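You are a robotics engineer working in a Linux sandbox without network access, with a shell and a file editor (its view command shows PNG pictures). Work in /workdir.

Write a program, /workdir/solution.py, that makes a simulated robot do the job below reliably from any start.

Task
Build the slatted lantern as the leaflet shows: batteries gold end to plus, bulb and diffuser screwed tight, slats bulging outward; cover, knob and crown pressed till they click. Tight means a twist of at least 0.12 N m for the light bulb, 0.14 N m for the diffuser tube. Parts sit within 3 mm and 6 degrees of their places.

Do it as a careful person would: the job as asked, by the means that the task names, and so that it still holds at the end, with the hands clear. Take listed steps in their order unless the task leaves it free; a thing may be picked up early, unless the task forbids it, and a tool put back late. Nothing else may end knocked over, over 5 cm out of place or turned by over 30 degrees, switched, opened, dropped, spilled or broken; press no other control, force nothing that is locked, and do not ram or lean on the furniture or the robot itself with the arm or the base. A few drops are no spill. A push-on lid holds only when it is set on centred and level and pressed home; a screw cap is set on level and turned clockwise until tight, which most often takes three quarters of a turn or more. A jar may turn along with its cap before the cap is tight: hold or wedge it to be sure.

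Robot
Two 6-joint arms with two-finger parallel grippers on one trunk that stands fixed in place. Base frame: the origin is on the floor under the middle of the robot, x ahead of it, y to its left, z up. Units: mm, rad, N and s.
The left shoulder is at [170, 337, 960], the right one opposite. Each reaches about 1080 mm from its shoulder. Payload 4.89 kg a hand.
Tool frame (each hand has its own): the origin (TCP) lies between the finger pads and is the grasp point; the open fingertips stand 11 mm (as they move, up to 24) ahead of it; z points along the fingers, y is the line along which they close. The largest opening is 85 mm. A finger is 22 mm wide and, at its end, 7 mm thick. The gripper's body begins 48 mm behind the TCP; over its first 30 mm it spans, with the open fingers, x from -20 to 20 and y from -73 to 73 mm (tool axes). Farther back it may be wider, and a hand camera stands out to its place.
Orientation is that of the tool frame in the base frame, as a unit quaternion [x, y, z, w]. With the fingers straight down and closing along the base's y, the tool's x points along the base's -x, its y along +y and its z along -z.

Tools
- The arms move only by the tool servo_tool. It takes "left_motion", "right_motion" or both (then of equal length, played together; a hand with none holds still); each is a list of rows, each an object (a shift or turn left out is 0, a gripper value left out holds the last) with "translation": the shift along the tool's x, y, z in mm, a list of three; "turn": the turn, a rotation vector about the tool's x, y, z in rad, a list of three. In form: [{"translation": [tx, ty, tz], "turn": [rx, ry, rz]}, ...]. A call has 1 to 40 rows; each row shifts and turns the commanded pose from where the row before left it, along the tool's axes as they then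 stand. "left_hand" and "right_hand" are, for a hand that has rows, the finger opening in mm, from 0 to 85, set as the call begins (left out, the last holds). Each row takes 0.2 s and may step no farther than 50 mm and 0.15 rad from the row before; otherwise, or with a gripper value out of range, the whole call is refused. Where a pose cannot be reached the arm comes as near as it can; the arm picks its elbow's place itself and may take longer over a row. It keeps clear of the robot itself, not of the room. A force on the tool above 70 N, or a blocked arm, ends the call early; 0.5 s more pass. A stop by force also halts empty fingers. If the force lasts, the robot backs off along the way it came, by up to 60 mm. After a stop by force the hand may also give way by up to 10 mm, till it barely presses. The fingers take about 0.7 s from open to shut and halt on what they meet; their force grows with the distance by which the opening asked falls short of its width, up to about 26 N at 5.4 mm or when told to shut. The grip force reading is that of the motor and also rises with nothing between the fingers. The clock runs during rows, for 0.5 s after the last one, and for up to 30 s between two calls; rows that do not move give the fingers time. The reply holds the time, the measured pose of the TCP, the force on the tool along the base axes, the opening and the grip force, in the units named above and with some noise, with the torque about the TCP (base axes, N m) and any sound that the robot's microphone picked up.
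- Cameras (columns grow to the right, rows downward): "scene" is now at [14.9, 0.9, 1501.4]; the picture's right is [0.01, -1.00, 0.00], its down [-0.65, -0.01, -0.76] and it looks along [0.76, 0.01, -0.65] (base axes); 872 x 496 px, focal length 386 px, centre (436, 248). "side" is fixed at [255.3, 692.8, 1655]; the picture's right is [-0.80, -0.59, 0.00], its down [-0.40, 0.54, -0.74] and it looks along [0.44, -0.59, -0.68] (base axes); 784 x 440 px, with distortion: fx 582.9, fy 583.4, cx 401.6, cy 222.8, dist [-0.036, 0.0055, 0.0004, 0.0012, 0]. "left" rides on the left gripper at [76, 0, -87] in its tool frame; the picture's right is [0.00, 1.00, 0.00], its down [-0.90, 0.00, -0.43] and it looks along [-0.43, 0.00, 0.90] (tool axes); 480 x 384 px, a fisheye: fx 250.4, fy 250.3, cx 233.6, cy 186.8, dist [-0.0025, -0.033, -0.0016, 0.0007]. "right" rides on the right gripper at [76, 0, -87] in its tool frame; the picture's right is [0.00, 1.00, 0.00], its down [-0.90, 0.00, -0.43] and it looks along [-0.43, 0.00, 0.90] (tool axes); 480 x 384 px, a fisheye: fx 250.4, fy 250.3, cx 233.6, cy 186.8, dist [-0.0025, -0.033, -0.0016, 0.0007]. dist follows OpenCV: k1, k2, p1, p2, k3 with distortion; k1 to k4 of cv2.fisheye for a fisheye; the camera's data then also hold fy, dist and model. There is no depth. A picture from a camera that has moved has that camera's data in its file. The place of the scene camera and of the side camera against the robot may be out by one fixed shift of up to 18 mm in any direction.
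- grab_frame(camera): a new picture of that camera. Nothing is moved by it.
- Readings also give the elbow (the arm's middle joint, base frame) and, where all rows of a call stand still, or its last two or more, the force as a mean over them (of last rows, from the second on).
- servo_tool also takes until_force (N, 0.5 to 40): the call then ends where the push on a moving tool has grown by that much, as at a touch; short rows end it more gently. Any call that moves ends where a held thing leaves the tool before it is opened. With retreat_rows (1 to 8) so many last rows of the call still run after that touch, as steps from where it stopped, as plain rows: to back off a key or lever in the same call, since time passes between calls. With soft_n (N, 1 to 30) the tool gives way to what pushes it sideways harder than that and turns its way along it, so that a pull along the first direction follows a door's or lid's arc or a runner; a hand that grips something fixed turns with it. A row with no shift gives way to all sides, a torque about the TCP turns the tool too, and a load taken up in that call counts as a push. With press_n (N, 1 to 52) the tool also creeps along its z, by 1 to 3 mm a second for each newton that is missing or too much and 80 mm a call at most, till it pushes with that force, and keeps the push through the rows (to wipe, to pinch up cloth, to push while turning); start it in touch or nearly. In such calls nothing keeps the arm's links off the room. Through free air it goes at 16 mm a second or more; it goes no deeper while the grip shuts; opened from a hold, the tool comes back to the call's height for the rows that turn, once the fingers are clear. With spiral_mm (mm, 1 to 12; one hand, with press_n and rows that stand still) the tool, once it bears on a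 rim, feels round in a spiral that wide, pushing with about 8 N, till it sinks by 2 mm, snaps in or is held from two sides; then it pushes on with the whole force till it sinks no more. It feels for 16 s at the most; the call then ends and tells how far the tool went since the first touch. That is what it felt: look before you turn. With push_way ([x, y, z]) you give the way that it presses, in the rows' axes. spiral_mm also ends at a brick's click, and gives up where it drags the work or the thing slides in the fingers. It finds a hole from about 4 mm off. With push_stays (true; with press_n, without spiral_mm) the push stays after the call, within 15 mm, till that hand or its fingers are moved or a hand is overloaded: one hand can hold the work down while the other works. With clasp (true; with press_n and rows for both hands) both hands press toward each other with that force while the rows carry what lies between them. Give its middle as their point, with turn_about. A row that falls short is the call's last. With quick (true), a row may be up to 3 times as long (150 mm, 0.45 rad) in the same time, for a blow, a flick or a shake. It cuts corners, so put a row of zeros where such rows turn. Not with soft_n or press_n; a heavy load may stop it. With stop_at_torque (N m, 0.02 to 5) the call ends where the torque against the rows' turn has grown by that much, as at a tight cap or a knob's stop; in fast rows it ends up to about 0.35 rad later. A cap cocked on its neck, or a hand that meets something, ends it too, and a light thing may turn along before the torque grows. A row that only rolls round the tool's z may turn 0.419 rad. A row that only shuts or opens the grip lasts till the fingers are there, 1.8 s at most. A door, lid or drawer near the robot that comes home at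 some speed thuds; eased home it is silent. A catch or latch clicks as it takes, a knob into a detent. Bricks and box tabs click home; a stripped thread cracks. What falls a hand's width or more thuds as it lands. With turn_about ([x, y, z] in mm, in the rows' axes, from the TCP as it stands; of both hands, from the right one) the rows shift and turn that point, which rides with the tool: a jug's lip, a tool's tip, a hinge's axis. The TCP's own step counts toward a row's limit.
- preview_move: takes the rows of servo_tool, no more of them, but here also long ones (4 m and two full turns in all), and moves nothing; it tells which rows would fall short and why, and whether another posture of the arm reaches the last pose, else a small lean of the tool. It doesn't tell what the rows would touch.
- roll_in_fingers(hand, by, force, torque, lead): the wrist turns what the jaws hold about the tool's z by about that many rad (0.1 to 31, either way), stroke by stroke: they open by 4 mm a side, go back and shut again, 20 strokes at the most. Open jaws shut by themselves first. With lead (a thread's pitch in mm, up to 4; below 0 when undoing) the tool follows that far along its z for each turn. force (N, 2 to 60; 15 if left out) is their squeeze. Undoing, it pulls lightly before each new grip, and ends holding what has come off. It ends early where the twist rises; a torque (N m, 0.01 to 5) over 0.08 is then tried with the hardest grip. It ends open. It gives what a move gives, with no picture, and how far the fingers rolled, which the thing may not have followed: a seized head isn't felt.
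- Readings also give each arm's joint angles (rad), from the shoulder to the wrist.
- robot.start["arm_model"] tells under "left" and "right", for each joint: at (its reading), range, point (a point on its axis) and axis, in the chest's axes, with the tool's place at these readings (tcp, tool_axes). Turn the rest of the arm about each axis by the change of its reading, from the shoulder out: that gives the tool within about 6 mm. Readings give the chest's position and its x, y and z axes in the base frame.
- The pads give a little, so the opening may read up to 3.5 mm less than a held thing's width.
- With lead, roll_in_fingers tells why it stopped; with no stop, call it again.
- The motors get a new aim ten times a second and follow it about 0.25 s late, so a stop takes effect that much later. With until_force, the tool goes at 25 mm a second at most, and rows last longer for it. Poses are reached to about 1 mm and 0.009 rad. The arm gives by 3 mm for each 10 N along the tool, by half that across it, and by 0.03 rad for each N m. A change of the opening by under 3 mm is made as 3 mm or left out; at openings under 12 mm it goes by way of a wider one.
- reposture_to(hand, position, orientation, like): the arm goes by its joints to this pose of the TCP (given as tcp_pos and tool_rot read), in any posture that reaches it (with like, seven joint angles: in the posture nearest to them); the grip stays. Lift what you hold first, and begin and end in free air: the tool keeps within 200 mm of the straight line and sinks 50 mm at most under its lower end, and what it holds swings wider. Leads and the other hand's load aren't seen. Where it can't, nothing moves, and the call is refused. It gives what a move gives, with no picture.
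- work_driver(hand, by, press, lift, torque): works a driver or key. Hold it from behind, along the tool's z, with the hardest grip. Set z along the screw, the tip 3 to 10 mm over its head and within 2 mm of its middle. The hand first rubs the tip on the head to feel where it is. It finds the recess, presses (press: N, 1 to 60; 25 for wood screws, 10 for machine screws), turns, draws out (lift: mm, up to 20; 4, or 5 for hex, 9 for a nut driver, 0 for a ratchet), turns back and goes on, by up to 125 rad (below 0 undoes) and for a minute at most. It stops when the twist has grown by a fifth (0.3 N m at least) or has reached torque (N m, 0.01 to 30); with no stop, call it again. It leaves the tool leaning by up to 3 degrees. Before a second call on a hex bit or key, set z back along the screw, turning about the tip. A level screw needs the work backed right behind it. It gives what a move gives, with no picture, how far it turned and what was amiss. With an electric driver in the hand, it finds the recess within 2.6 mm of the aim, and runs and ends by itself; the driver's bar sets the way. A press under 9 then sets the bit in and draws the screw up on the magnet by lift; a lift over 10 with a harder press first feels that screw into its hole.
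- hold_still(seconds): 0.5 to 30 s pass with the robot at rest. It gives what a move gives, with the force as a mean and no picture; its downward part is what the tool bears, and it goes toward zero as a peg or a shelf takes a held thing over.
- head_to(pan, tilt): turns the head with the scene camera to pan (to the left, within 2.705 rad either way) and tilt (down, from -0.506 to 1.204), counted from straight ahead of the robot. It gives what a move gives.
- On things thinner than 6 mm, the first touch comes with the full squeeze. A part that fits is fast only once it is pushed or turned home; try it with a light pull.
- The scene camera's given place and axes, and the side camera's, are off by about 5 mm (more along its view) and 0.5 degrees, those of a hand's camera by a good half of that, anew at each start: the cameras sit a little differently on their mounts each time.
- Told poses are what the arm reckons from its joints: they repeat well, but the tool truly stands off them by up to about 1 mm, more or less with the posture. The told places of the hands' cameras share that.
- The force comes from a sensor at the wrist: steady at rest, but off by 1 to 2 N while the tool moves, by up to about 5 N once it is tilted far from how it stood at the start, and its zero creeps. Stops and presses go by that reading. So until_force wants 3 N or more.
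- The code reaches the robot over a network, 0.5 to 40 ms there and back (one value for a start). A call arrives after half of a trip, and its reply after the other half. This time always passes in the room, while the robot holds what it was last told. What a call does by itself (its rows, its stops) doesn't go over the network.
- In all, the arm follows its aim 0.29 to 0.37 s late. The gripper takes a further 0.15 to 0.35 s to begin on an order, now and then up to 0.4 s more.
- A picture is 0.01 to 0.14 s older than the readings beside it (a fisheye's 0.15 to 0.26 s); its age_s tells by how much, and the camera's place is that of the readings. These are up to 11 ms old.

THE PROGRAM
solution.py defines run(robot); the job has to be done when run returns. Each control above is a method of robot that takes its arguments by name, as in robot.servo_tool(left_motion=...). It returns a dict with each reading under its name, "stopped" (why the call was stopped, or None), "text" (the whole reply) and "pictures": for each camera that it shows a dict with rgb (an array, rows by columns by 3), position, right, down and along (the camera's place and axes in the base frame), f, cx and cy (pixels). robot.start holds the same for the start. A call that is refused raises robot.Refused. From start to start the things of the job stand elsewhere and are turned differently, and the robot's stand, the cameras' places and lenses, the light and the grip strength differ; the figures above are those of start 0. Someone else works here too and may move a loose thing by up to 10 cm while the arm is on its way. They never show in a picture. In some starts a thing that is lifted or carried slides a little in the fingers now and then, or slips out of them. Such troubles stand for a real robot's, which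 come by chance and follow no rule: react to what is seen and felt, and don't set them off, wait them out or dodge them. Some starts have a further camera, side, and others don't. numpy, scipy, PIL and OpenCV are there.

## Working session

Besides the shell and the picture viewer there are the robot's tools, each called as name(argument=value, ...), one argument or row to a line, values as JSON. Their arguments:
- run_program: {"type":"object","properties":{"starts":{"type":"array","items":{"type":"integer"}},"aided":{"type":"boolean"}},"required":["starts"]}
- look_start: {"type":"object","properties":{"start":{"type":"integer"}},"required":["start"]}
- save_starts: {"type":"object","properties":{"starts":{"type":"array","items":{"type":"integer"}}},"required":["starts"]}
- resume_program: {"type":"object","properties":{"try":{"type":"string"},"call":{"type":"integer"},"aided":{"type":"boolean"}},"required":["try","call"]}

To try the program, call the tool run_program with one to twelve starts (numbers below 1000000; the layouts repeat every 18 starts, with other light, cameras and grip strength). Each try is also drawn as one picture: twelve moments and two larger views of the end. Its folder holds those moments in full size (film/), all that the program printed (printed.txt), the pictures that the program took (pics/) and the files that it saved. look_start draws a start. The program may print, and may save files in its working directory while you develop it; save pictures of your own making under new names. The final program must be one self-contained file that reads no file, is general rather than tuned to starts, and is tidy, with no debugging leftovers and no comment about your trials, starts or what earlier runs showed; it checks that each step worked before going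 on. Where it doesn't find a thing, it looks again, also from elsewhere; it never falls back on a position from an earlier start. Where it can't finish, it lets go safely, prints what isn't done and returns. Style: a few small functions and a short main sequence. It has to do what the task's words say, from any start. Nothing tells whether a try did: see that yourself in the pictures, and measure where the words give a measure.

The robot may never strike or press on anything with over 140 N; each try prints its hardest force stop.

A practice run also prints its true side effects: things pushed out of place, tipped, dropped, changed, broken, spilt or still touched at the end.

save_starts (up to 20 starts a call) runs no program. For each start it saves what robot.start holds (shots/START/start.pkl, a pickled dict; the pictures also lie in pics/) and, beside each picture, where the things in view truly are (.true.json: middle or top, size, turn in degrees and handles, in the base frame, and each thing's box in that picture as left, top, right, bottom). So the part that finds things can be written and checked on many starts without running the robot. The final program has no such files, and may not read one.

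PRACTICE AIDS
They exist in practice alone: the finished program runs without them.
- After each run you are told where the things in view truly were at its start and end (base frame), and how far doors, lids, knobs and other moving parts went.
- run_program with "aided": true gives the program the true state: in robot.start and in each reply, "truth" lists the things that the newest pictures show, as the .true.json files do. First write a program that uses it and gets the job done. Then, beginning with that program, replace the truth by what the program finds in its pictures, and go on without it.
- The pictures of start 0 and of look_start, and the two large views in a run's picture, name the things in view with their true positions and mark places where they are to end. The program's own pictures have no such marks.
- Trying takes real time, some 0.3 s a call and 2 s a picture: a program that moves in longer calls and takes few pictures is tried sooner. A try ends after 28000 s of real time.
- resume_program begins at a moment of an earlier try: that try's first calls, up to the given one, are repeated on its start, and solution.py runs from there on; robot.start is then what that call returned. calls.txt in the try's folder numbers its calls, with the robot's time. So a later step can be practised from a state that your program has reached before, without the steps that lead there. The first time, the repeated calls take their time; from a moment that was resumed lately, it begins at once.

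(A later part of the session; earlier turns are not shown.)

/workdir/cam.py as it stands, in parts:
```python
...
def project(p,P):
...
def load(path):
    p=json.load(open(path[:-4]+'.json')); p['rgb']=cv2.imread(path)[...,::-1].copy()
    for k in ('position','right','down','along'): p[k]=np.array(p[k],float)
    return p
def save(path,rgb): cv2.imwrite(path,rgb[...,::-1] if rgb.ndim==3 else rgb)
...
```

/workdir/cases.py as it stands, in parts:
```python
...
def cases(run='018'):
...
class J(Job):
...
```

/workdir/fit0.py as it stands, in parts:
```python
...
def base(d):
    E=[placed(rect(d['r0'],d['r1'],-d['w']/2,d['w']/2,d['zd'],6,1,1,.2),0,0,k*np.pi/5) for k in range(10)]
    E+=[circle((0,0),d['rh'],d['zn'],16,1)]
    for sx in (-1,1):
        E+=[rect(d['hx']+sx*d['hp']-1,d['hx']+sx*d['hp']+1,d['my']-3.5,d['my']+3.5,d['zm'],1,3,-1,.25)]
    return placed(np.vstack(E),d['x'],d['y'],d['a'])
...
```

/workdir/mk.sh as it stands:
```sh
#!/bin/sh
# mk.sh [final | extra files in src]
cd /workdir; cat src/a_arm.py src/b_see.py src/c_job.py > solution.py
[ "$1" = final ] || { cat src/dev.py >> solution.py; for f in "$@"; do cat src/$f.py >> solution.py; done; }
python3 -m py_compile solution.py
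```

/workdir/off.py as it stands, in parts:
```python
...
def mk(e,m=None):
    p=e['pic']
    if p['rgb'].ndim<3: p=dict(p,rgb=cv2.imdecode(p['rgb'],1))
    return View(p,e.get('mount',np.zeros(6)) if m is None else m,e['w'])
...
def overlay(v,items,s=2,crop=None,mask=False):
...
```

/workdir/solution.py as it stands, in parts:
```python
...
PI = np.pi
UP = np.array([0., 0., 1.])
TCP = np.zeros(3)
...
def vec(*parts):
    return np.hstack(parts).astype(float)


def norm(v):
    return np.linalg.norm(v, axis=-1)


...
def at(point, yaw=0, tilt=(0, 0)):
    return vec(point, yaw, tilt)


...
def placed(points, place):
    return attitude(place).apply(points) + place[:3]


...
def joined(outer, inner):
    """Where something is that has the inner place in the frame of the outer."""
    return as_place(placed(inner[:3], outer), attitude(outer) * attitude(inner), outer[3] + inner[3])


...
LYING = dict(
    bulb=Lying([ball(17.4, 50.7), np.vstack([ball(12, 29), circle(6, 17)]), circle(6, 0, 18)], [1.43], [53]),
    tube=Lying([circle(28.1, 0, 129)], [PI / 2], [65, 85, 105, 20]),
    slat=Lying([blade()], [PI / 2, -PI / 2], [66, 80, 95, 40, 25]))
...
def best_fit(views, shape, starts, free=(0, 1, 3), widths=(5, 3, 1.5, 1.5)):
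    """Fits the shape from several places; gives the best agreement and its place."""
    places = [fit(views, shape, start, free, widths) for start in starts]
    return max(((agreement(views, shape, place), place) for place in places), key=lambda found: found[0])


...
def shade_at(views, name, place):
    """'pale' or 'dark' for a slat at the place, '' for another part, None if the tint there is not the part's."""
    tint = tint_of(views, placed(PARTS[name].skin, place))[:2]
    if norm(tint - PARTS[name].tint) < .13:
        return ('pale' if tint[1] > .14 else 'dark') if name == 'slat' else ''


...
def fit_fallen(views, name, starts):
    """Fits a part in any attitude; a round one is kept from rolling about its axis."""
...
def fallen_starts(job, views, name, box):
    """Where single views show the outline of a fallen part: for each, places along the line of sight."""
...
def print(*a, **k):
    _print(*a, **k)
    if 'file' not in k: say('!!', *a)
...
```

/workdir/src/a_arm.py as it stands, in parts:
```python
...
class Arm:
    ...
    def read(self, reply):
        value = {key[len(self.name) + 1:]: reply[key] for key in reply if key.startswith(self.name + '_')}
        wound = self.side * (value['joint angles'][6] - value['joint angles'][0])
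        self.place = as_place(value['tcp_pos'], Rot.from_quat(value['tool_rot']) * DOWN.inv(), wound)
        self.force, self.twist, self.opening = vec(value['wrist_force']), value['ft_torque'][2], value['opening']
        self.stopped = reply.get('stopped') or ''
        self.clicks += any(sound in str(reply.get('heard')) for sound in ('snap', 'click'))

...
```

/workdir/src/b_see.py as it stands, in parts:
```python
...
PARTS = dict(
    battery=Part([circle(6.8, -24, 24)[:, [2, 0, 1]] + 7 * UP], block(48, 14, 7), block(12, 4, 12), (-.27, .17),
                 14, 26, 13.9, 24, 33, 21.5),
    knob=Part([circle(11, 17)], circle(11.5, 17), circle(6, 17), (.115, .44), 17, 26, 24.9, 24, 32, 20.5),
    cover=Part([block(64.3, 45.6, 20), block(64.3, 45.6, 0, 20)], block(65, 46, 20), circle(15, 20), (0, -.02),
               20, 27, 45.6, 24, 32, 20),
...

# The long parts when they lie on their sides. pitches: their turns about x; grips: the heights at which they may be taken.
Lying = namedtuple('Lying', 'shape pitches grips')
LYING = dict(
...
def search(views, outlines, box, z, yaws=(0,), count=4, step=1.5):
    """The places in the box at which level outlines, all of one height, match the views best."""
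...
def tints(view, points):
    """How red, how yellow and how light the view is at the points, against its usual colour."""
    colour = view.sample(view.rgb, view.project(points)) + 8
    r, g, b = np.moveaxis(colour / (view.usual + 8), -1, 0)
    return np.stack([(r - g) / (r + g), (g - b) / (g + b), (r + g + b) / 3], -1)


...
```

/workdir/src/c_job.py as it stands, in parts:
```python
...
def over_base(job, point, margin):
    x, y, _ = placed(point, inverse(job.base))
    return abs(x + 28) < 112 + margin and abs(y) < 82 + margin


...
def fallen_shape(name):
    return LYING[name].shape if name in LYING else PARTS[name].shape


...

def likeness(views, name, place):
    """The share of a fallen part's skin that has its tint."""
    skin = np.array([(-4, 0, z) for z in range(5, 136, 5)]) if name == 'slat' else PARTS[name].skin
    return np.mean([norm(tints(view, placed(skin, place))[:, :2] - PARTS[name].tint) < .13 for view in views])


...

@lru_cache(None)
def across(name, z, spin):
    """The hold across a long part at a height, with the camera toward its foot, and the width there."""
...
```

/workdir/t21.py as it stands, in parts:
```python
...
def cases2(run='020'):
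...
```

```bash
cd /workdir && cat src/dev.py src/drop.py src/expB.py; cat t21.py; cat cases.py; cat off.py; cat lg.sh
```

```text
# ---- development wrapper (not part of the final program)
import pickle, time, traceback
np.set_printoptions(precision=2, suppress=True, linewidth=200)
LOG, PICS, TRUTH, CLOCK = open('log.txt', 'w'), [], [[]], [0, 0]
def say(*a): print(f'[{CLOCK[0]:.0f}s c{CLOCK[1]} p{len(PICS)-1}]', *a, file=LOG, flush=True)
class Spy:
    def __init__(s, robot): s.r = robot; s.start = robot.start; s.Refused = robot.Refused
    def __getattr__(s, name):
        def call(**kw):
            r = getattr(s.r, name)(**kw); CLOCK[0] = r.get('time', CLOCK[0]); CLOCK[1] += 1
            if r.get('truth'): TRUTH[0] = r['truth']
            r.pop('truth', None)
            odd = {k: v for k, v in kw.items() if 'motion' not in k and '_hand' not in k}
            if name != 'grab_frame' and (r.get('stopped') and 'until_force' not in odd or r.get('heard') or odd and 'until_force' not in odd or 'out of reach' in r['text']):
                h = 'left' if 'left_motion' in kw or kw.get('hand') == 'left' else 'right'
                say('   ', name[:5], odd, vec(r[h + '_tcp_pos']), 'F', vec(r[h + '_wrist_force']), 'Tz', r[h + '_ft_torque'][2], 'w', r[h + '_opening'], (r.get('stopped') or '').split(': ')[-1][:36], r.get('heard') or '', 'OOR' * ('out of reach' in r['text']), r.get('fingers rolled', ''))
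            return r
        return call
def true_of(name, p):
    T = [t for t in TRUTH[0] if name in t['name'].split()[-1]]
    if not T: return ''
    t = min(T, key=lambda t: norm(vec(t['centre'][:2]) - p[:2])); return f"true {t['centre']} y{t['yaw']:.0f} t{t['tilt']}"
_look = Arm.look
def look(s):
    v = _look(s); PICS.append(dict(pic=dict(v.picture, rgb=cv2.imencode('.png', v.picture['rgb'])[1]), mount=s.mount.copy(), w=s.opening, place=s.place, held=s.held and tuple(s.held), truth=TRUTH[0], arm=s.name, base=JOB[0].base, fitted=list(JOB[0].fitted), loose=[tuple(t) for t in JOB[0].loose], caller=traceback.extract_stack()[-2].name)); return v
Arm.look = look
JOB = [None]
def wrap(name, after):
    f = globals()[name]
    def g(*a, **k):
        r = f(*a, **k); after(r, *a); return r
    g.__name__ = name; globals()[name] = g
wrap('calibrate', lambda r, job, arm: say('calibrated', arm.name, job.base[:4], arm.mount * [1, 1, 1, 100, 100, 100]))
wrap('survey', lambda r, job, arm, *a: say('survey', ' '.join(f'{sh[:1]}{n[:2]}{p[:2].round().astype(int)}' for n, sh, p in job.loose if ('slat' in n) == (arm.name == 'left'))))
wrap('measure_base', lambda r, job, arm, v: say('  base', job.base[:2], round(job.base[3], 4), f'{agreement([v], SLOTS + [SOCKET, PLATE], job.base):.2f}', '' if r else 'LOST'))
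wrap('find_base', lambda r, job, arm: say('find_base', job.base[:4]))
wrap('measure_part', lambda r, job, v, n, p: len(v) > 1 and say('  part', n, r[:5], f'{agreement(v[-1:], PARTS[n].shape, r):.2f}', true_of(n, r)))
def carried(r, job, arm, goal): say('  carried to z', round(placed(arm.held.spot[:3], arm.place)[2] - job.base[2]))
wrap('carry', carried)
wrap('dip', lambda r, arm, place, d, f, h=9: say('  dip' if h < 5 else '  touch', (r - place[:3]).round(1), 'S' * bool(arm.stopped)))
wrap('tube_top', lambda r, job, arm: say('  tube top', r[:3] - job.base[:3]))
wrap('feel_in', lambda r, arm, place, *a: say('  in' if r else '  NOT in', round(placed(arm.held.spot[:3], arm.place)[2] - place[2], 1)))
wrap('tighten', lambda r, *a: say('  twist', round(r, 2)))
wrap('press', lambda r, arm, point, force: say('  pressed', force, 'off', round(r, 1)))
def fell(r, job, views, name, *a):
    c = vec(-10.3, 0, 71.5) if name == 'slat' else PARTS[name].top / 2 * UP
    say('  fallen', name, round(r[0], 2), *([] if r[1] is None else [placed(c, r[1]), 'tilt', round(np.degrees(norm(r[1][4:]))), true_of(name, placed(c, r[1]))]))
wrap('find_fallen', fell)
_close = close_on
def close_on(arm, thing, hold, width):
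    off = joined(inverse(arm.place), joined(thing.place, hold))
    try: _close(arm, thing, hold, width)
    finally:
        if 'pick' != traceback.extract_stack()[-2].name: say('  close', arm.name, 'hold', hold[:3].round(), 'off', off, 'w', round(width, 1), arm.opening, 'hand', arm.place.round(1))
wrap('hand_over', lambda r, g, t, c: say('  handed', t.force, true_of(t.held.name, t.place)))
wrap('retrieve', lambda r, job, arm: say('RETRIEVED', bool(arm.held)))
for n in ('fit_battery', 'fit_cap', 'fit_ring', 'fit_bulb', 'fit_tube', 'fit_slat', 'fit_crown', 'draw_near'):
    wrap(n, lambda r, job, *a, n=n: say('DONE', n, *[x for x in a if isinstance(x, (str, float))]))
_print = print
def print(*a, **k):
    _print(*a, **k)
    if 'file' not in k: say('!!', *a)
_init = Job.__init__
def init(s, robot): _init(s, robot); JOB[0] = s
Job.__init__ = init
_run = run
def run(robot):
    try: _run(Spy(robot))
    finally: pickle.dump(PICS, open('pics.pkl', 'wb'))

# ---- drop helper (practice only): lets the held part fall at a random point of its way
RNG = [None]; DROP = [0]
_play = Arm.play
def play(s, rows, opening=None, **options):
    if DROP[0] and s.held and any(f.name == 'bring' for f in traceback.extract_stack()) and len(rows) > 8:
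        DROP[0] = 0
        moving = [i for i, r in enumerate(rows) if norm(r[:3]) > 4]
        k = max(1, moving[int(RNG[0].random() ** 1.2 * len(moving))] - 2); held = s.held
        _play(s, rows[:k]); s.held = None
        s.servo(rows[k:k + 4], s.opening + 12); s.servo([at(TCP)] * 3)
        say('DROPPED', held.name, 'near', s.place[:3]); s.grip(0); s.held = held
        raise Trouble(f'the {held.name} slipped out of the fingers')
    _play(s, rows, opening, **options)
Arm.play = play
def seed(job): RNG[0] = np.random.default_rng(int(job.robot.start['pictures']['left']['rgb'].sum()))

def fall(job, arm, step, *details):
    DROP[0] = 1
    try: attempt(job, arm, step, *details)
    except Trouble as t:
        say('!! GAVE UP', t); DROP[0] = 0
        for h in job.left, job.right: put_back(job, h)
        job.lost = None; job.other(arm).park()
_attempt = attempt
def attempt(job, arm, step, *details):
    job.goal = None
    for failures in range(3):
        try:
            if failures: recover(job, arm)
            return step(job, *details)
        except (Trouble, job.robot.Refused) as trouble: print(f'{step.__name__}: {trouble}')
    raise Trouble(f'{step.__name__} did not work')
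def build(job):
    seed(job); r = RNG[0]; right, left = job.right, job.left
    right.park(); attempt(job, left, calibrate, left); job.home = job.base; survey(job, left); left.park()
    attempt(job, right, calibrate, right); survey(job, right)
    xs = [thing.place[0] for thing in job.loose]; job.front, job.middle = min(xs), np.mean(xs)
    kind = {0: .1, 1: .1, 2: .5, 3: .9, 4: .5, 5: .9}[int(job.robot.start['right_tcp_pos'][0] * 10 + job.robot.start['pictures']['left']['rgb'].sum()) % 6]
    if kind < .3:
        attempt(job, right, draw_near, [(right, at(vec(xy, 85))) for xy in BAYS + [SHAFT]])
        for bay in BAYS: fall(job, right, fit_battery, bay)
        fall(job, right, fit_cap, 'knob', SHAFT)
        fall(job, right, fit_cap, 'cover', HOLDER)
    attempt(job, right, draw_near, [(right, at(228 * UP))] + [(left, slat_spot(a) + at(169 * UP)) for a in SLOT_ANGLES])
    if .3 < kind < .6:
        for step in fit_ring, fit_bulb, fit_tube: fall(job, right, step)
    else:
        attempt(job, right, fit_ring); attempt(job, right, fit_tube)
    right.park()
    angles = list(r.permutation(SLOT_ANGLES))
    for k in range(3 if kind > .6 else 1): fall(job, left, fit_slat, ('pale', 'dark')[int(r.integers(2))], angles.pop())
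    left.park()
from cases import *
import sys,re
def cases2(run='020'):
    out=[]
    for d in sorted(glob.glob(f'/workdir/runs/{run}_start*'),key=lambda d:int(d.split('start')[1])):
        P=pickle.load(open(d+'/pics.pkl','rb')); fresh=None
        for l in open(d+'/log.txt'):
            if 'DROPPED' in l: fresh=1
            m=re.search(r'p(\d+)\]\s+fallen (\w+)',l)
            if m and fresh:
                k=int(m[1]); fresh=None; held=[e['held'] for e in P[:k] if e['held']]
                out.append((d.split('/')[-1],m[2],k,P[k-3:k+1]))
    return out
if __name__=='__main__':
  for d,name,k,E in cases2():
    if name!='slat': continue
    job=J(E[0]); V=[mk(e) for e in E]
    T={str(np.round(np.array(t['centre'][:2])/8)):t for e in E for t in e['truth'] if 'slat' in t['name'] and t['tilt']>40 and t['centre'][2]>700}
    for t in T.values():
        c=vec(t['centre']); best=(0,None)
        for pitch in (PI/2,-PI/2):
            rest=joined(at(TCP,0,(pitch,0)),at((10.3,0,-71.5)))
            for dy in (0,PI):
                r=best_fit(V,LYING['slat'].shape,[joined(at(c,np.radians(t['yaw'])+dy,),joined(at(TCP,0,(a,0)),rest)) for a in (0,.25,-.25)],range(6))
                if r[0]>best[0]: best=r
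        print(d,k,t['name'],c,t['tilt'],round(best[0],2),'L',round(likeness(V,'slat',best[1]),2),tint_of(V,placed(PARTS['slat'].skin,best[1])),shade_at(V,'slat',best[1]))
from off import *
import re
def cases(run='018'):
    out=[]
    for d in sorted(glob.glob(f'/workdir/runs/{run}_start*'),key=lambda d:int(d.split('start')[1])):
        P=pickle.load(open(d+'/pics.pkl','rb'))
        for l in open(d+'/log.txt'):
            m=re.search(r'PICS (\w+) (\d+)',l)
            if m:
                n=int(m[2]); k=6 if m[1]=='slat' else 3
                out.append((d.split('/')[-1],m[1],n,P[n-k:n]))
    return out
class J(Job):
    def __init__(s,e):
        s.base=e['base']; s.home=e['base']; s.fitted=e['fitted']; s.loose=[Loose(*t) for t in e['loose']]
if __name__=='__main__':
    for i,(d,name,n,E) in enumerate(cases()):
        T={t['name']+str(np.round(t['centre'][:2])):t for e in E for t in e['truth'] if name in t['name'].split()[-1]}
        T=[t for t in T.values() if name!='slat' or t['tilt']>12]
        print(i,d[4:],name,n,E[0]['base'][:2].round(),[(np.round(t['centre']).astype(int).tolist(),round(t['yaw']),round(t['tilt'])) for t in T])
import pickle,time,glob,json,sys
for f in ('a_arm','b_see','c_job'): exec(open(f'/workdir/src/{f}.py').read())
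from cam import grid as tile, save
def mk(e,m=None):
    p=e['pic']
    if p['rgb'].ndim<3: p=dict(p,rgb=cv2.imdecode(p['rgb'],1))
    return View(p,e.get('mount',np.zeros(6)) if m is None else m,e['w'])
def pics(run): return pickle.load(open(glob.glob(f'/workdir/runs/{run.strip(chr(47))}/pics.pkl')[0],'rb'))
def overlay(v,items,s=2,crop=None,mask=False):
    im=v.picture['rgb'].copy()
    if mask: im[v.clear==0]=im[v.clear==0]*.7+[40,0,40]
    im=cv2.resize(im,None,fx=s,fy=s,interpolation=cv2.INTER_CUBIC)
    for shape,place in items:
        for b in shape:
            for u in v.project(placed(v.outline(b,place)[0],place)): cv2.circle(im,tuple(np.round((u+.5)*s-.5).astype(int)),0 if s<2 else 1,(255,0,0),-1)
    if crop is not None:
        c=(v.project(crop[0])*s).astype(int); r=int(crop[1]*s); im=cv2.copyMakeBorder(im,3*r,3*r,3*r,3*r,0)[max(c[1]+2*r,0):c[1]+4*r,max(c[0]+2*r,0):c[0]+4*r]
    return im
np.set_printoptions(precision=2,suppress=True,linewidth=170)
#!/bin/sh
# lg.sh run_start from to [grep]
sed -n "${2:-1},${3:-9999}p" /workdir/runs/$1/log.txt | sed -e "s/the force on the tool changed by as/STOP/; s/servo {'until_force': \([0-9]*\)}/uf\1/; s/  */ /g; s/\.0\b//g; s/ 0\. 0\. \]/]/; s/ c[0-9]* / /" | grep -E "${4:-.}" | cut -c1-170
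```

```bash
cd /workdir && cat t19.py; ls runs; ls runs/020_start0 | head -20; du -sh runs; df -h . | tail -1
```

```text
# mock-robot smoke test of the recovery: kinematics only, pictures from the drop experiment
from cases import *
import sys
C=cases()
class Fake(Arm):
    def __init__(s,name,E):
        s.name,s.side,s.root=name,(1 if name=='left' else -1),vec(60,420 if name=='left' else -420,960)
        s.held=None; s.aim=s.place=at((450,s.side*450,1050)); s.opening=85; s.stopped=''; s.E=E; s.k=0; s.n=0; s.clicks=0
    def servo(s,rows,opening=None,**o):
        for r in rows:
            assert norm(r[:3])<50 and norm(attitude(r).as_rotvec())<.15
            s.aim=joined(s.aim,r); s.n+=1
            assert s.spare(s.aim)>0,(s.aim,s.spare(s.aim))
        s.place=s.aim
        if opening is not None: assert 0<=opening<=85; s.opening=opening
    def look(s):
        s.k+=1; return mk(s.E[(s.k-1)%len(s.E)])
_c=close_on
def close_on(arm,thing,hold,width):
    arm.grip=lambda o:setattr(arm,'opening',width); print('   close',arm.name,hold[:3].round(),round(width),'hand',arm.place.round(2)); _c(arm,thing,hold,width); del arm.grip
import off; off.close_on=close_on
for i in map(int,sys.argv[1:]):
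    d,name,n,E=C[i]; job=J(E[0]); E=[E[k] for k in ((0,1,4,5) if name=='slat' else (0,1,2,1))]
    job.left,job.right=Fake('left',E),Fake('right',E); arm=job.left if name=='slat' else job.right
    job.lost=(name,'' if name!='slat' else 'dark' if C[i-1][1]=='slat' else 'pale'); job.goal=None; job.origins={name:at((780,arm.side*300,744))}; job.middle=800
    print(i,name); t0=time.time()
    try: retrieve(job,arm)
    except Trouble as t: print('  !!',t)
    print('  ->',arm.held and arm.held.spot.round(2),arm.place.round(1),arm.n,job.other(arm).n,round(time.time()-t0))
002_start0
003_start1
004_start1
005_start1
006_start1
007_start1
008_start1
009_start1
010_start1
011_start1
012_start13
012_start2
012_start3
012_start5
013_start1
013_start3
013_start5
014_start1
015_start0
015_start10
015_start11
015_start12
015_start13
015_start14
015_start2
015_start4
015_start6
015_start7
015_start8
015_start9
016_start0
016_start10
016_start11
016_start15
016_start16
016_start3
016_start6
016_start9
017_start19
017_start20
017_start22
017_start23
017_start25
017_start26
017_start30
017_start31
017_start32
017_start35
018_start0
018_start1
018_start10
018_start12
018_start2
018_start3
018_start4
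018_start5
018_start7
018_start8
019_start0
019_start1
019_start10
019_start12
019_start2
019_start3
019_start4
019_start5
019_start7
019_start8
020_start0
020_start1
020_start10
020_start12
020_start2
020_start3
020_start4
020_start5
020_start7
020_start8
calls.txt
film
film.png
log.txt
pics
pics.pkl
printed.txt
solution.py
3.5G	runs
/dev/vda        252G  5.0G   77G   7% /
```

```bash
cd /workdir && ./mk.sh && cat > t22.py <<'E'
from t21 import *
C=cases2()
def truth_fit(V,E,name):
    out=[]
    T={str(np.round(np.array(t['centre'][:2])/8)):t for e in E for t in e['truth'] if 'slat' in t['name'] and t['tilt']>40 and t['centre'][2]>700}
    for t in T.values():
        c=vec(t['centre']); best=(0,None)
        for pitch in (PI/2,-PI/2):
            rest=joined(at(TCP,0,(pitch,0)),at((10.3,0,-71.5)))
            for dy in (0,PI):
                r=best_fit(V,LYING['slat'].shape,[joined(at(c,np.radians(t['yaw'])+dy,),joined(at(TCP,0,(a,0)),rest)) for a in (0,.25,-.25)],range(6))
                if r[0]>best[0]: best=r
        out.append((t,best))
    return out
if __name__=='__main__':
  for d,name,k,E in C:
    if (d[4:],k) not in (('start0',100),('start3',68),('start7',71),('start10',101),('start12',72)): continue
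    job=J(E[0]); V=[mk(e) for e in E]; x,y=placed((-28,0,0),job.base)[:2]
    box=(x-240,x+260,*sorted(y+vec(-200,500)))
    S=fallen_starts(job,V,name,box); mid=vec(-10.3,0,71.5)
    for t,(sh,p) in truth_fit(V,E,name):
        dist=[min(norm(placed(mid,s)-placed(mid,p))+norm(placed(143*UP,s)-placed(143*UP,p)) for s in st) for st in S]
        i=int(np.argmin(dist)); r=fit_fallen(V,name,S[i])
        print(d,k,t['name'],t['centre'],t['tilt'],round(sh,2),shade_at(V,name,p),'rank',i,'dist',round(dist[i]),'fit',round(r[0],2),shade_at(V,name,r[1]),'base',job.base[:3],[ (l.shade,) for l in job.loose if l.name=='slat'].count(('dark',)))
E
python3 t22.py
```

```text
020_start0 100 dark slat [878.0, 162.0, 762.0] 89 0.84 dark rank 14 dist 213 fit 0.63 pale base [792.88  58.39 740.63] 4
020_start3 68 dark slat [861.0, 214.0, 751.0] 86 0.7 dark rank 3 dist 209 fit 0.39 pale base [801.34  51.74 739.26] 1
020_start7 71 pale slat [729.0, 163.0, 757.0] 82 0.71 pale rank 12 dist 329 fit 0.48 None base [791.75  63.52 740.45] 3
020_start7 71 dark slat [739.0, 163.0, 766.0] 87 0.76 dark rank 10 dist 259 fit 0.48 None base [791.75  63.52 740.45] 3
020_start10 101 dark slat [847.0, 151.0, 768.0] 77 0.83 dark rank 19 dist 164 fit 0.49 pale base [795.59  57.63 739.25] 4
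020_start12 72 pale slat [845.0, 78.0, 779.0] 90 0.64 dark rank 12 dist 255 fit 0.7 pale base [795.83  63.17 741.44] 5
```

```bash
cd /workdir && cat > t23.py <<'E'
from t22 import *
ims=[]
for d,name,k,E in C:
    if (d[4:],k) not in (('start0',100),('start3',68),('start7',71),('start10',101),('start12',72)): continue
    V=[mk(e) for e in E]; t,(sh,p)=truth_fit(V,E,name)[-1]
    for v in V: ims.append(overlay(v,[(LYING['slat'].shape,p)],2,(placed(vec(-10,0,71),p),70)))
    # single view scores at the true place
    job=J(E[0]); x,y=placed((-28,0,0),job.base)[:2]; box=(x-240,x+260,*sorted(y+vec(-200,500)))
    points=np.vstack(fallen_shape('slat')); yaws=np.arange(72)*PI/36
    for v in V:
      out=[]
      for pitch in LYING['slat'].pitches:
        rest=joined(at(TCP,0,(pitch,0)),at(-points.mean(0)))
        H=search([v],[placed(points,rest)*[1,1,0]],box,job.base[2]+22,yaws,150,2)
        m=v.project(placed(points.mean(0),p)); dd=[norm(v.project(h[:3])-m) for s,h in H]; i=int(np.argmin(dd))
        out.append((i,round(dd[i]),round(float(H[i][0]),2),round(float(H[0][0]),2),round(likeness([v],'slat',joined(H[i][1],rest)),2)))
      print(d,k,out)
save('v/a.png',tile(ims,4))
E
python3 t23.py; grep -n "def grid\|def save" -A8 cam.py | head -30
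```

```text
020_start0 100 [(69, 6, 0.3, 0.48, np.float64(0.56)), (60, 3, 0.31, 0.48, np.float64(1.0))]
020_start0 100 [(70, 3, 0.33, 0.47, np.float64(0.52)), (45, 1, 0.35, 0.51, np.float64(0.93))]
020_start0 100 [(111, 3, 0.28, 0.45, np.float64(0.81)), (21, 1, 0.36, 0.46, np.float64(0.96))]
020_start0 100 [(49, 3, 0.28, 0.42, np.float64(0.89)), (13, 1, 0.35, 0.44, np.float64(1.0))]
020_start3 68 [(47, 2, 0.33, 0.48, np.float64(0.96)), (136, 9, 0.28, 0.5, np.float64(0.96))]
020_start3 68 [(88, 1, 0.3, 0.51, np.float64(0.74)), (142, 12, 0.28, 0.5, np.float64(0.7))]
020_start3 68 [(91, 4, 0.28, 0.47, np.float64(0.93)), (58, 14, 0.31, 0.49, np.float64(0.0))]
020_start3 68 [(13, 2, 0.36, 0.44, np.float64(1.0)), (120, 1, 0.26, 0.46, np.float64(0.7))]
020_start7 71 [(92, 6, 0.29, 0.49, np.float64(1.0)), (20, 0, 0.36, 0.5, np.float64(1.0))]
020_start7 71 [(49, 6, 0.35, 0.49, np.float64(0.7)), (29, 1, 0.37, 0.53, np.float64(0.37))]
020_start7 71 [(144, 13, 0.26, 0.45, np.float64(0.44)), (50, 0, 0.3, 0.48, np.float64(0.96))]
020_start7 71 [(25, 8, 0.3, 0.47, np.float64(1.0)), (15, 2, 0.33, 0.48, np.float64(1.0))]
020_start10 101 [(89, 15, 0.29, 0.48, np.float64(0.33)), (113, 10, 0.28, 0.43, np.float64(0.56))]
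020_start10 101 [(109, 2, 0.29, 0.47, np.float64(1.0)), (113, 1, 0.28, 0.5, np.float64(0.63))]
020_start10 101 [(59, 4, 0.3, 0.43, np.float64(0.89)), (84, 3, 0.28, 0.41, np.float64(0.56))]
020_start10 101 [(13, 2, 0.32, 0.45, np.float64(1.0)), (32, 2, 0.29, 0.39, np.float64(0.7))]
020_start12 72 [(23, 2, 0.36, 0.45, np.float64(1.0)), (139, 4, 0.27, 0.44, np.float64(0.7))]
020_start12 72 [(91, 4, 0.31, 0.5, np.float64(1.0)), (97, 36, 0.3, 0.49, np.float64(1.0))]
020_start12 72 [(127, 46, 0.26, 0.45, np.float64(0.93)), (131, 35, 0.25, 0.43, np.float64(0.96))]
020_start12 72 [(2, 2, 0.42, 0.42, np.float64(0.85)), (118, 5, 0.24, 0.41, np.float64(0.96))]
24:def save(path,rgb): cv2.imwrite(path,rgb[...,::-1] if rgb.ndim==3 else rgb)
25:def grid(ims,n):
26-    h=max(i.shape[0] for i in ims); w=max(i.shape[1] for i in ims); m=(len(ims)+n-1)//n
27-    G=np.zeros((h*m,w*n,3),np.uint8)
28-    for k,i in enumerate(ims):
29-        if i.ndim==2: i=np.dstack([i]*3)
30-        G[k//n*h:k//n*h+i.shape[0],k%n*w:k%n*w+i.shape[1]]=i
31-    return G
32-def ray(p,uv):
33-    uv=np.asarray(uv,float); u=(uv[...,0]-p['cx'])/p['f']; v=(uv[...,1]-p['cy'])/p.get('fy',p['f']); m=p.get('model')
```

View /workdir/v/a.png

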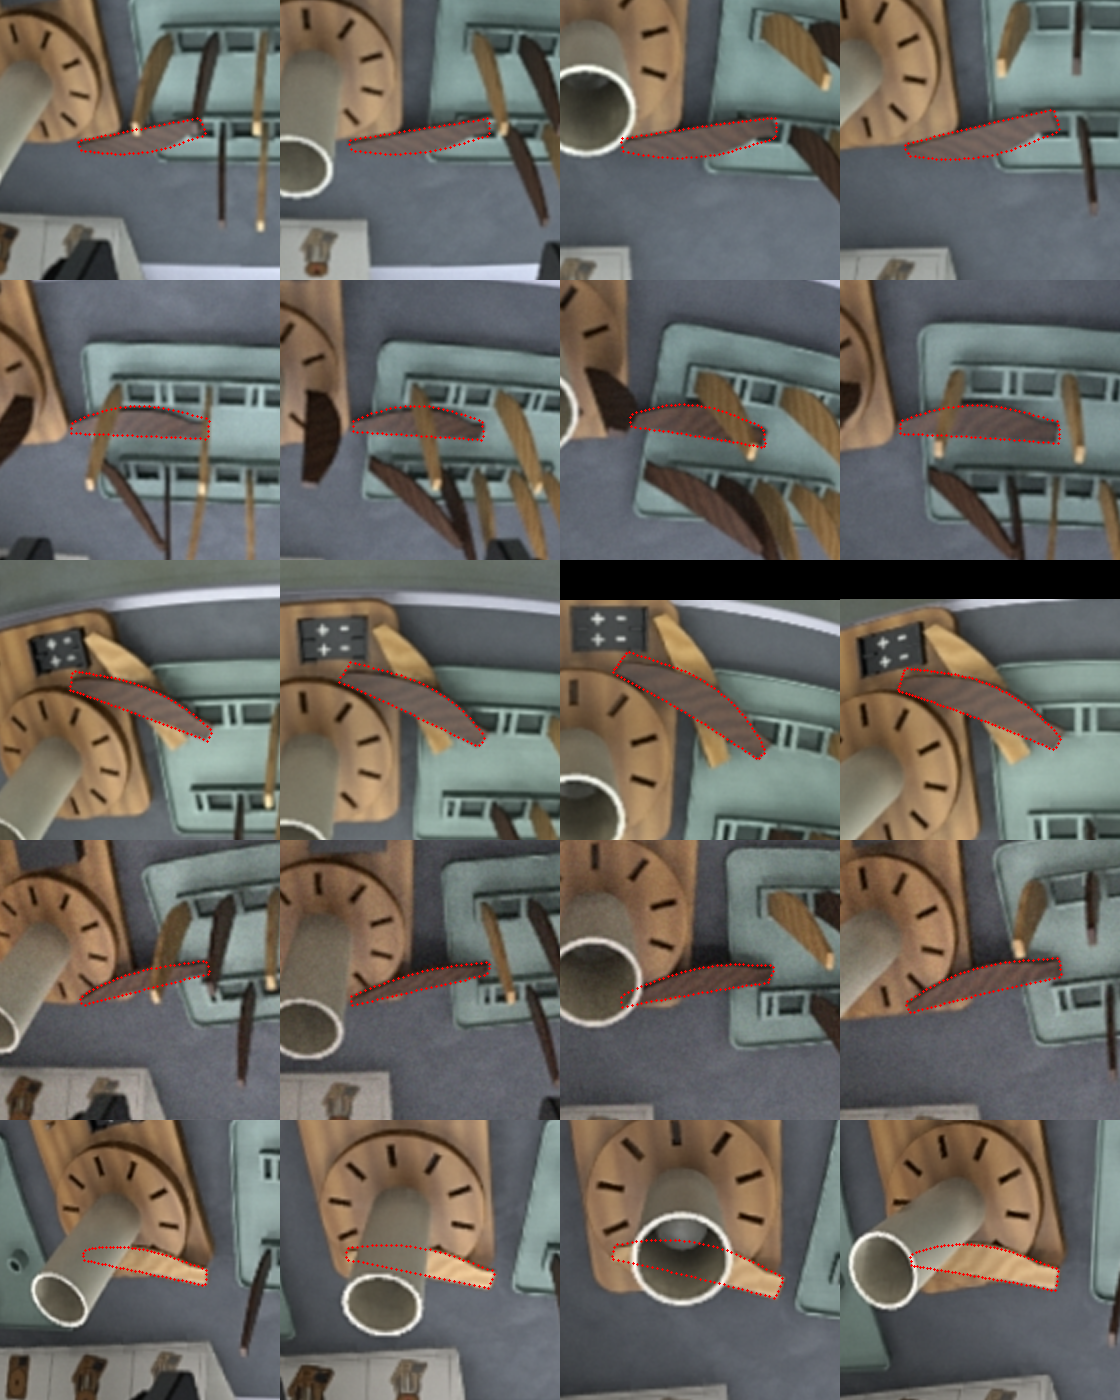

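```bash
cd /workdir && cp -r src src_v4 && python3 - <<'E'
import re
s=open('src/c_job.py').read()
a=s.index('def likeness('); b=s.index('@lru_cache(None)\ndef across')
new='''def likeness(views, name, shade, place):
    """The share of a fallen part's skin that has its tint."""
    skin = np.array([(-4, 0, z) for z in range(5, 136, 5)]) if name == 'slat' else PARTS[name].skin
    tint, near = (SHADES[shade], .09) if shade else (PARTS[name].tint, .13)
    return np.mean([norm(tints(view, placed(skin, place))[:, :2] - tint) < near for view in views])


def fallen_starts(job, views, name, shade, box):
    """Where single views show the outline of a fallen part: for each, places along the line of sight."""
    shape, found = fallen_shape(name), []
    points, yaws = np.vstack(shape), [0] if name in ('knob', 'ring', 'crown') else np.arange(72) * PI / 36
    for pitch in LYING[name].pitches if name in LYING else [0]:
        rest = joined(at(TCP, 0, (pitch, 0)), at(-points.mean(0)))
        for view in views:
            for _, hit in search([view], [placed(points, rest) * [1, 1, 0]], box, job.base[2] + 22, yaws, 150, 2):
                if likeness([view], name, shade, joined(hit, rest)) > .5:
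                    share, hit = best_fit([view], [placed(body, rest) for body in shape], [hit], widths=(3, 2))
                    ray = (view.eye - hit[:3]) / (view.eye[2] - hit[2])
                    starts = [joined(hit + at(rise * ray), rest) for rise in (0, -10, 10, -20, 20)]
                    found.append((share * max(likeness(views, name, shade, start) for start in starts), starts))
    return [starts for _, starts in sorted(found, key=lambda hit: -hit[0])[:20]]


def find_fallen(job, views, name, shade, box):
    """How well the views show a fallen part, and its place."""
    known = [thing.place for thing in job.loose if thing.name == name]
    known += [joined(job.base, spot) for other, spot in job.fitted if other == name]
    found = [(0, None)]
    for starts in fallen_starts(job, views, name, shade, box):
        share, place = fit_fallen(views, name, starts)
        middle = placed(np.vstack(fallen_shape(name)).mean(0), place)
        buried = over_base(job, middle, -8) and middle[2] < job.base[2] + 21
        if not buried and all(norm((place - other)[:3]) > 9 for other in known):
            found.append((share * likeness(views, name, shade, place), place))
    return max(found, key=lambda hit: hit[0])


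'''
s=s[:a]+new+s[b:]
open('src/c_job.py','w').write(s)
s=open('src/b_see.py').read()
s=s.replace("\n# The long parts when they lie","SHADES = dict(pale=(.12, .2), dark=(.11, .06))\n\n# The long parts when they lie")
open('src/b_see.py','w').write(s)
E
cat > t24.py <<'E'
# collect true fits of all fallen slats (018 + 020), print tints
from t22 import *
out=[]
for run,CC in (('018',cases()),('020',C)):
  for d,name,k,E in CC:
    if name!='slat': continue
    if run=='018': E=[E[i] for i in (0,1,4,5)]
    V=[mk(e) for e in E]
    for t,(sh,p) in truth_fit(V,E,name):
        skin=np.array([(-4,0,z) for z in range(5,136,5)])
        T=np.array([tints(v,placed(skin,p)) for v in V]).reshape(-1,3)
        print(d,k,t['name'],t['centre'],t['tilt'],round(sh,2),np.median(T,0),np.percentile(T,20,0),np.percentile(T,80,0))
        out.append((d,k,t,sh,p,E))
pickle.dump(out,open('FS.pkl','wb'))
E
python3 t24.py
```

```text
018_start0 83 dark slat [892.0, 151.0, 753.0] 98 0.8 [0.09 0.04 0.84] [0.07 0.03 0.79] [0.11 0.06 0.88]
018_start1 58 pale slat [680.0, 4.0, 772.0] 85 0.9 [0.13 0.21 1.17] [0.12 0.2  1.11] [0.14 0.23 1.26]
018_start1 66 dark slat [700.0, 65.0, 766.0] 77 0.91 [0.1  0.05 0.85] [0.09 0.05 0.75] [0.12 0.07 0.91]
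018_start1 66 pale slat [677.0, 13.0, 773.0] 77 0.8 [0.11 0.13 0.95] [0.1  0.05 0.86] [0.12 0.18 1.42]
018_start2 69 pale slat [686.0, 116.0, 756.0] 83 0.92 [0.11 0.18 1.42] [0.11 0.16 1.33] [0.12 0.19 1.48]
018_start2 77 dark slat [717.0, 58.0, 788.0] 49 0.63 [0.17 0.12 0.51] [0.14 0.1  0.47] [0.18 0.15 0.57]
018_start2 77 pale slat [686.0, 116.0, 755.0] 83 0.92 [0.11 0.18 1.46] [0.1  0.16 1.4 ] [0.12 0.19 1.51]
018_start3 66 pale slat [863.0, 178.0, 756.0] 82 0.91 [0.11 0.16 1.4 ] [0.01 0.01 0.07] [0.11 0.19 1.55]
018_start3 74 dark slat [902.0, 100.0, 749.0] 95 0.72 [0.08 0.03 0.79] [0.02 0.01 0.07] [0.11 0.06 0.89]
018_start3 74 pale slat [863.0, 178.0, 756.0] 82 0.9 [0.11 0.16 1.47] [0.02 0.01 0.07] [0.11 0.19 1.58]
018_start5 74 pale slat [805.0, 104.0, 759.0] 80 0.87 [0.11 0.19 1.42] [0.11 0.17 1.3 ] [0.12 0.21 1.49]
018_start5 82 pale slat [803.0, 105.0, 758.0] 81 0.65 [0.11 0.15 1.12] [0.11 0.12 0.84] [0.12 0.19 1.35]
018_start5 82 dark slat [804.0, 56.0, 770.0] 85 0.76 [0.12 0.06 0.69] [0.11 0.05 0.65] [0.12 0.07 0.75]
018_start7 72 dark slat [903.0, 82.0, 742.0] 90 0.72 [0.09 0.04 0.79] [0.08 0.03 0.73] [0.11 0.07 0.83]
018_start8 76 pale slat [945.0, 97.0, 742.0] 90 0.9 [0.11 0.16 1.5 ] [0.1  0.15 1.41] [0.11 0.17 1.58]
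018_start8 84 dark slat [726.0, 157.0, 754.0] 94 0.88 [0.11 0.05 0.54] [0.08 0.02 0.43] [0.14 0.08 0.64]
018_start8 84 pale slat [945.0, 97.0, 742.0] 90 0.9 [0.11 0.17 1.51] [0.1  0.15 1.42] [0.11 0.17 1.58]
018_start10 61 pale slat [777.0, 168.0, 771.0] 78 0.92 [0.11 0.18 1.44] [0.11 0.16 1.36] [0.12 0.2  1.52]
018_start10 69 dark slat [832.0, 110.0, 778.0] 90 0.73 [0.09 0.04 0.87] [0.07 0.02 0.76] [0.1  0.06 0.94]
018_start10 69 pale slat [777.0, 168.0, 771.0] 78 0.92 [0.11 0.18 1.46] [0.11 0.16 1.36] [0.12 0.2  1.53]
018_start12 68 pale slat [775.0, 163.0, 768.0] 72 0.93 [0.12 0.2  1.35] [0.11 0.19 1.26] [0.12 0.21 1.44]
018_start12 76 pale slat [775.0, 163.0, 768.0] 72 0.93 [0.11 0.2  1.35] [0.11 0.19 1.25] [0.12 0.22 1.44]
020_start0 100 dark slat [878.0, 162.0, 762.0] 89 0.84 [0.09 0.04 0.91] [0.08 0.03 0.83] [0.09 0.04 0.95]
020_start1 37 dark slat [787.0, 26.0, 776.0] 68 0.84 [0.11 0.06 0.79] [0.1  0.05 0.7 ] [0.13 0.07 0.86]
020_start1 59 dark slat [634.0, 76.0, 754.0] 90 0.89 [0.1  0.05 0.8 ] [0.08 0.03 0.73] [0.12 0.06 0.86]
020_start1 59 dark slat [759.0, 25.0, 778.0] 90 0.81 [0.09 0.04 0.9 ] [0.07 0.02 0.83] [0.1  0.05 0.97]
020_start1 89 dark slat [633.0, 59.0, 749.0] 92 0.74 [0.13 0.06 0.62] [0.11 0.04 0.5 ] [0.16 0.11 0.68]
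020_start1 89 dark slat [759.0, 25.0, 778.0] 90 0.81 [0.09 0.04 0.9 ] [0.08 0.02 0.84] [0.1  0.05 0.97]
020_start1 89 pale slat [606.0, 180.0, 747.0] 94 0.92 [0.12 0.19 1.39] [0.11 0.18 1.3 ] [0.13 0.2  1.47]
020_start2 86 pale slat [656.0, 113.0, 767.0] 83 0.92 [0.11 0.17 1.44] [0.1  0.15 1.36] [0.12 0.18 1.5 ]
020_start3 68 dark slat [861.0, 214.0, 751.0] 86 0.7 [0.1  0.04 0.84] [0.09 0.03 0.74] [0.12 0.09 0.9 ]
020_start5 99 pale slat [783.0, 49.0, 779.0] 90 0.89 [0.11 0.17 1.42] [0.11 0.16 1.37] [0.12 0.18 1.51]
020_start7 37 pale slat [736.0, 150.0, 763.0] 77 0.94 [0.12 0.17 1.37] [0.11 0.15 1.3 ] [0.12 0.19 1.44]
020_start7 59 dark slat [921.0, 93.0, 742.0] 90 0.85 [0.1  0.03 0.8 ] [0.08 0.01 0.73] [0.11 0.05 0.86]
020_start7 59 pale slat [730.0, 160.0, 759.0] 81 0.94 [0.12 0.19 1.31] [0.12 0.17 1.24] [0.13 0.21 1.37]
020_start7 71 pale slat [729.0, 163.0, 757.0] 82 0.71 [0.11 0.16 1.17] [0.1  0.04 0.86] [0.12 0.19 1.34]
020_start7 71 dark slat [739.0, 163.0, 766.0] 87 0.76 [0.1  0.03 0.84] [0.09 0.02 0.78] [0.1  0.05 0.9 ]
020_start8 37 dark slat [910.0, 39.0, 742.0] 90 0.86 [0.1  0.04 0.81] [0.08 0.02 0.73] [0.11 0.06 0.88]
020_start8 63 dark slat [992.0, 24.0, 742.0] 90 0.87 [0.11 0.05 0.68] [0.1  0.03 0.58] [0.12 0.07 0.77]
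020_start8 63 dark slat [782.0, 135.0, 764.0] 75 0.84 [0.13 0.06 0.78] [0.11 0.05 0.69] [0.14 0.08 0.88]
020_start8 96 dark slat [749.0, 130.0, 767.0] 97 0.49 [0.12 0.08 0.56] [0.05 0.03 0.47] [0.16 0.11 0.68]
020_start8 96 dark slat [993.0, 24.0, 742.0] 90 0.79 [0.11 0.05 0.7 ] [0.1  0.03 0.6 ] [0.12 0.07 0.78]
020_start8 96 dark slat [785.0, 137.0, 763.0] 78 0.78 [0.14 0.07 0.54] [0.13 0.05 0.47] [0.16 0.1  0.59]
020_start10 101 dark slat [847.0, 151.0, 768.0] 77 0.83 [0.12 0.06 0.78] [0.11 0.05 0.72] [0.13 0.07 0.83]
020_start12 72 pale slat [845.0, 78.0, 779.0] 90 0.64 [0.1  0.12 1.48] [0.04 0.06 1.05] [0.11 0.15 1.63]
```

```bash
cd /workdir && sed -i 's/^SHADES = .*/SHADES = dict(pale=(.115, .185), dark=(.12, .06))/' src/b_see.py && sed -i 's/(SHADES\[shade\], .09)/(SHADES[shade], .07)/' src/c_job.py && cat > t25.py <<'E'
from cases import *
import sys
F=pickle.load(open('FS.pkl','rb')); G={}
for d,k,t,sh,p,E in F: G.setdefault((d,k,t['name'].split()[0]),[]).append((t,sh,p,E))
for n,((d,k,shade),L) in enumerate(G.items()):
    if n%2!=int(sys.argv[1]): continue
    E=L[0][3]; job=J(E[0]); V=[mk(e) for e in E]; x,y=placed((-28,0,0),job.base)[:2]; t0=time.time()
    s,p=find_fallen(job,V,'slat',shade,(x-240,x+260,*sorted(y+vec(-200,500))))
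    mid=vec(-10.3,0,71.5)
    err=min((norm(placed(mid,p)-vec(t['centre'])),norm(placed(143*UP,p)-placed(143*UP,q)),sh) for t,sh,q,_ in L) if p is not None else (999,999,0)
    print(d,k,shade,round(s,2),np.round(err,1),'BAD'*int(err[0]>8),round(time.time()-t0),flush=True)
E
export OMP_NUM_THREADS=1 OPENBLAS_NUM_THREADS=1; python3 t25.py 0 > o1.txt & python3 t25.py 1 > o2.txt; wait; cat o1.txt o2.txt
```

```text
018_start0 83 dark 0.78 [2.1 0.3 0.8]  10
018_start1 66 dark 0.91 [1.4 0.1 0.9]  10
018_start2 69 pale 0.9 [2.4 1.6 0.9]  10
018_start2 77 pale 0.89 [2.9 2.2 0.9]  10
018_start3 74 dark 0.51 [4.6 0.3 0.7]  9
018_start5 74 pale 0.87 [1.8 2.2 0.9]  10
018_start5 82 dark 0.69 [1.6 0.2 0.8]  10
018_start8 76 pale 0.88 [2.  0.1 0.9]  10
018_start8 84 pale 0.9 [2.7 0.1 0.9]  10
018_start10 69 dark 0.61 [  2.6 145.3   0.7]  9
018_start12 68 pale 0.93 [2.8 0.2 0.9]  12
020_start0 100 dark 0.85 [  1.6 143.6   0.8]  9
020_start1 59 dark 0.74 [3.3 0.3 0.8]  10
020_start1 89 pale 0.82 [1.7 0.1 0.9]  11
020_start3 68 dark 0.67 [3.8 3.5 0.7]  10
020_start7 37 pale 0.94 [1.8 0.  0.9]  11
020_start7 59 pale 0.95 [2.  0.4 0.9]  11
020_start7 71 dark 0.78 [  0.8 143.3   0.8]  10
020_start8 63 dark 0.88 [3.8 1.5 0.9]  9
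020_start10 101 dark 0.8 [1.2 1.1 0.8]  9
018_start1 58 pale 0.9 [1.2 0.5 0.9]  11
018_start1 66 pale 0.59 [59.1 68.3  0.8] BAD 11
018_start2 77 dark 0.22 [275.4 150.2   0.6] BAD 9
018_start3 66 pale 0.67 [1.2 0.3 0.9]  10
018_start3 74 pale 0.67 [1.2 0.2 0.9]  10
018_start5 82 pale 0.59 [1.1 0.1 0.6]  10
018_start7 72 dark 0.5 [2.8 1.1 0.7]  10
018_start8 84 dark 0.72 [4.7 0.2 0.9]  10
018_start10 61 pale 0.93 [1.5 0.2 0.9]  11
018_start10 69 pale 0.92 [2.1 1.9 0.9]  11
018_start12 76 pale 0.94 [2.8 0.1 0.9]  12
020_start1 37 dark 0.79 [3.3 0.7 0.8]  10
020_start1 89 dark 0.76 [3.1 0.9 0.8]  10
020_start2 86 pale 0.92 [1.4 0.1 0.9]  11
020_start5 99 pale 0.9 [1.8 0.2 0.9]  11
020_start7 59 dark 0.76 [1.6 0.1 0.9]  10
020_start7 71 pale 0.55 [167.1 143.4   0.7] BAD 11
020_start8 37 dark 0.82 [3.  0.8 0.9]  10
020_start8 96 dark 0.91 [1.  1.9 0.8]  10
020_start12 72 pale 0.33 [342.7 356.3   0.6] BAD 11
```

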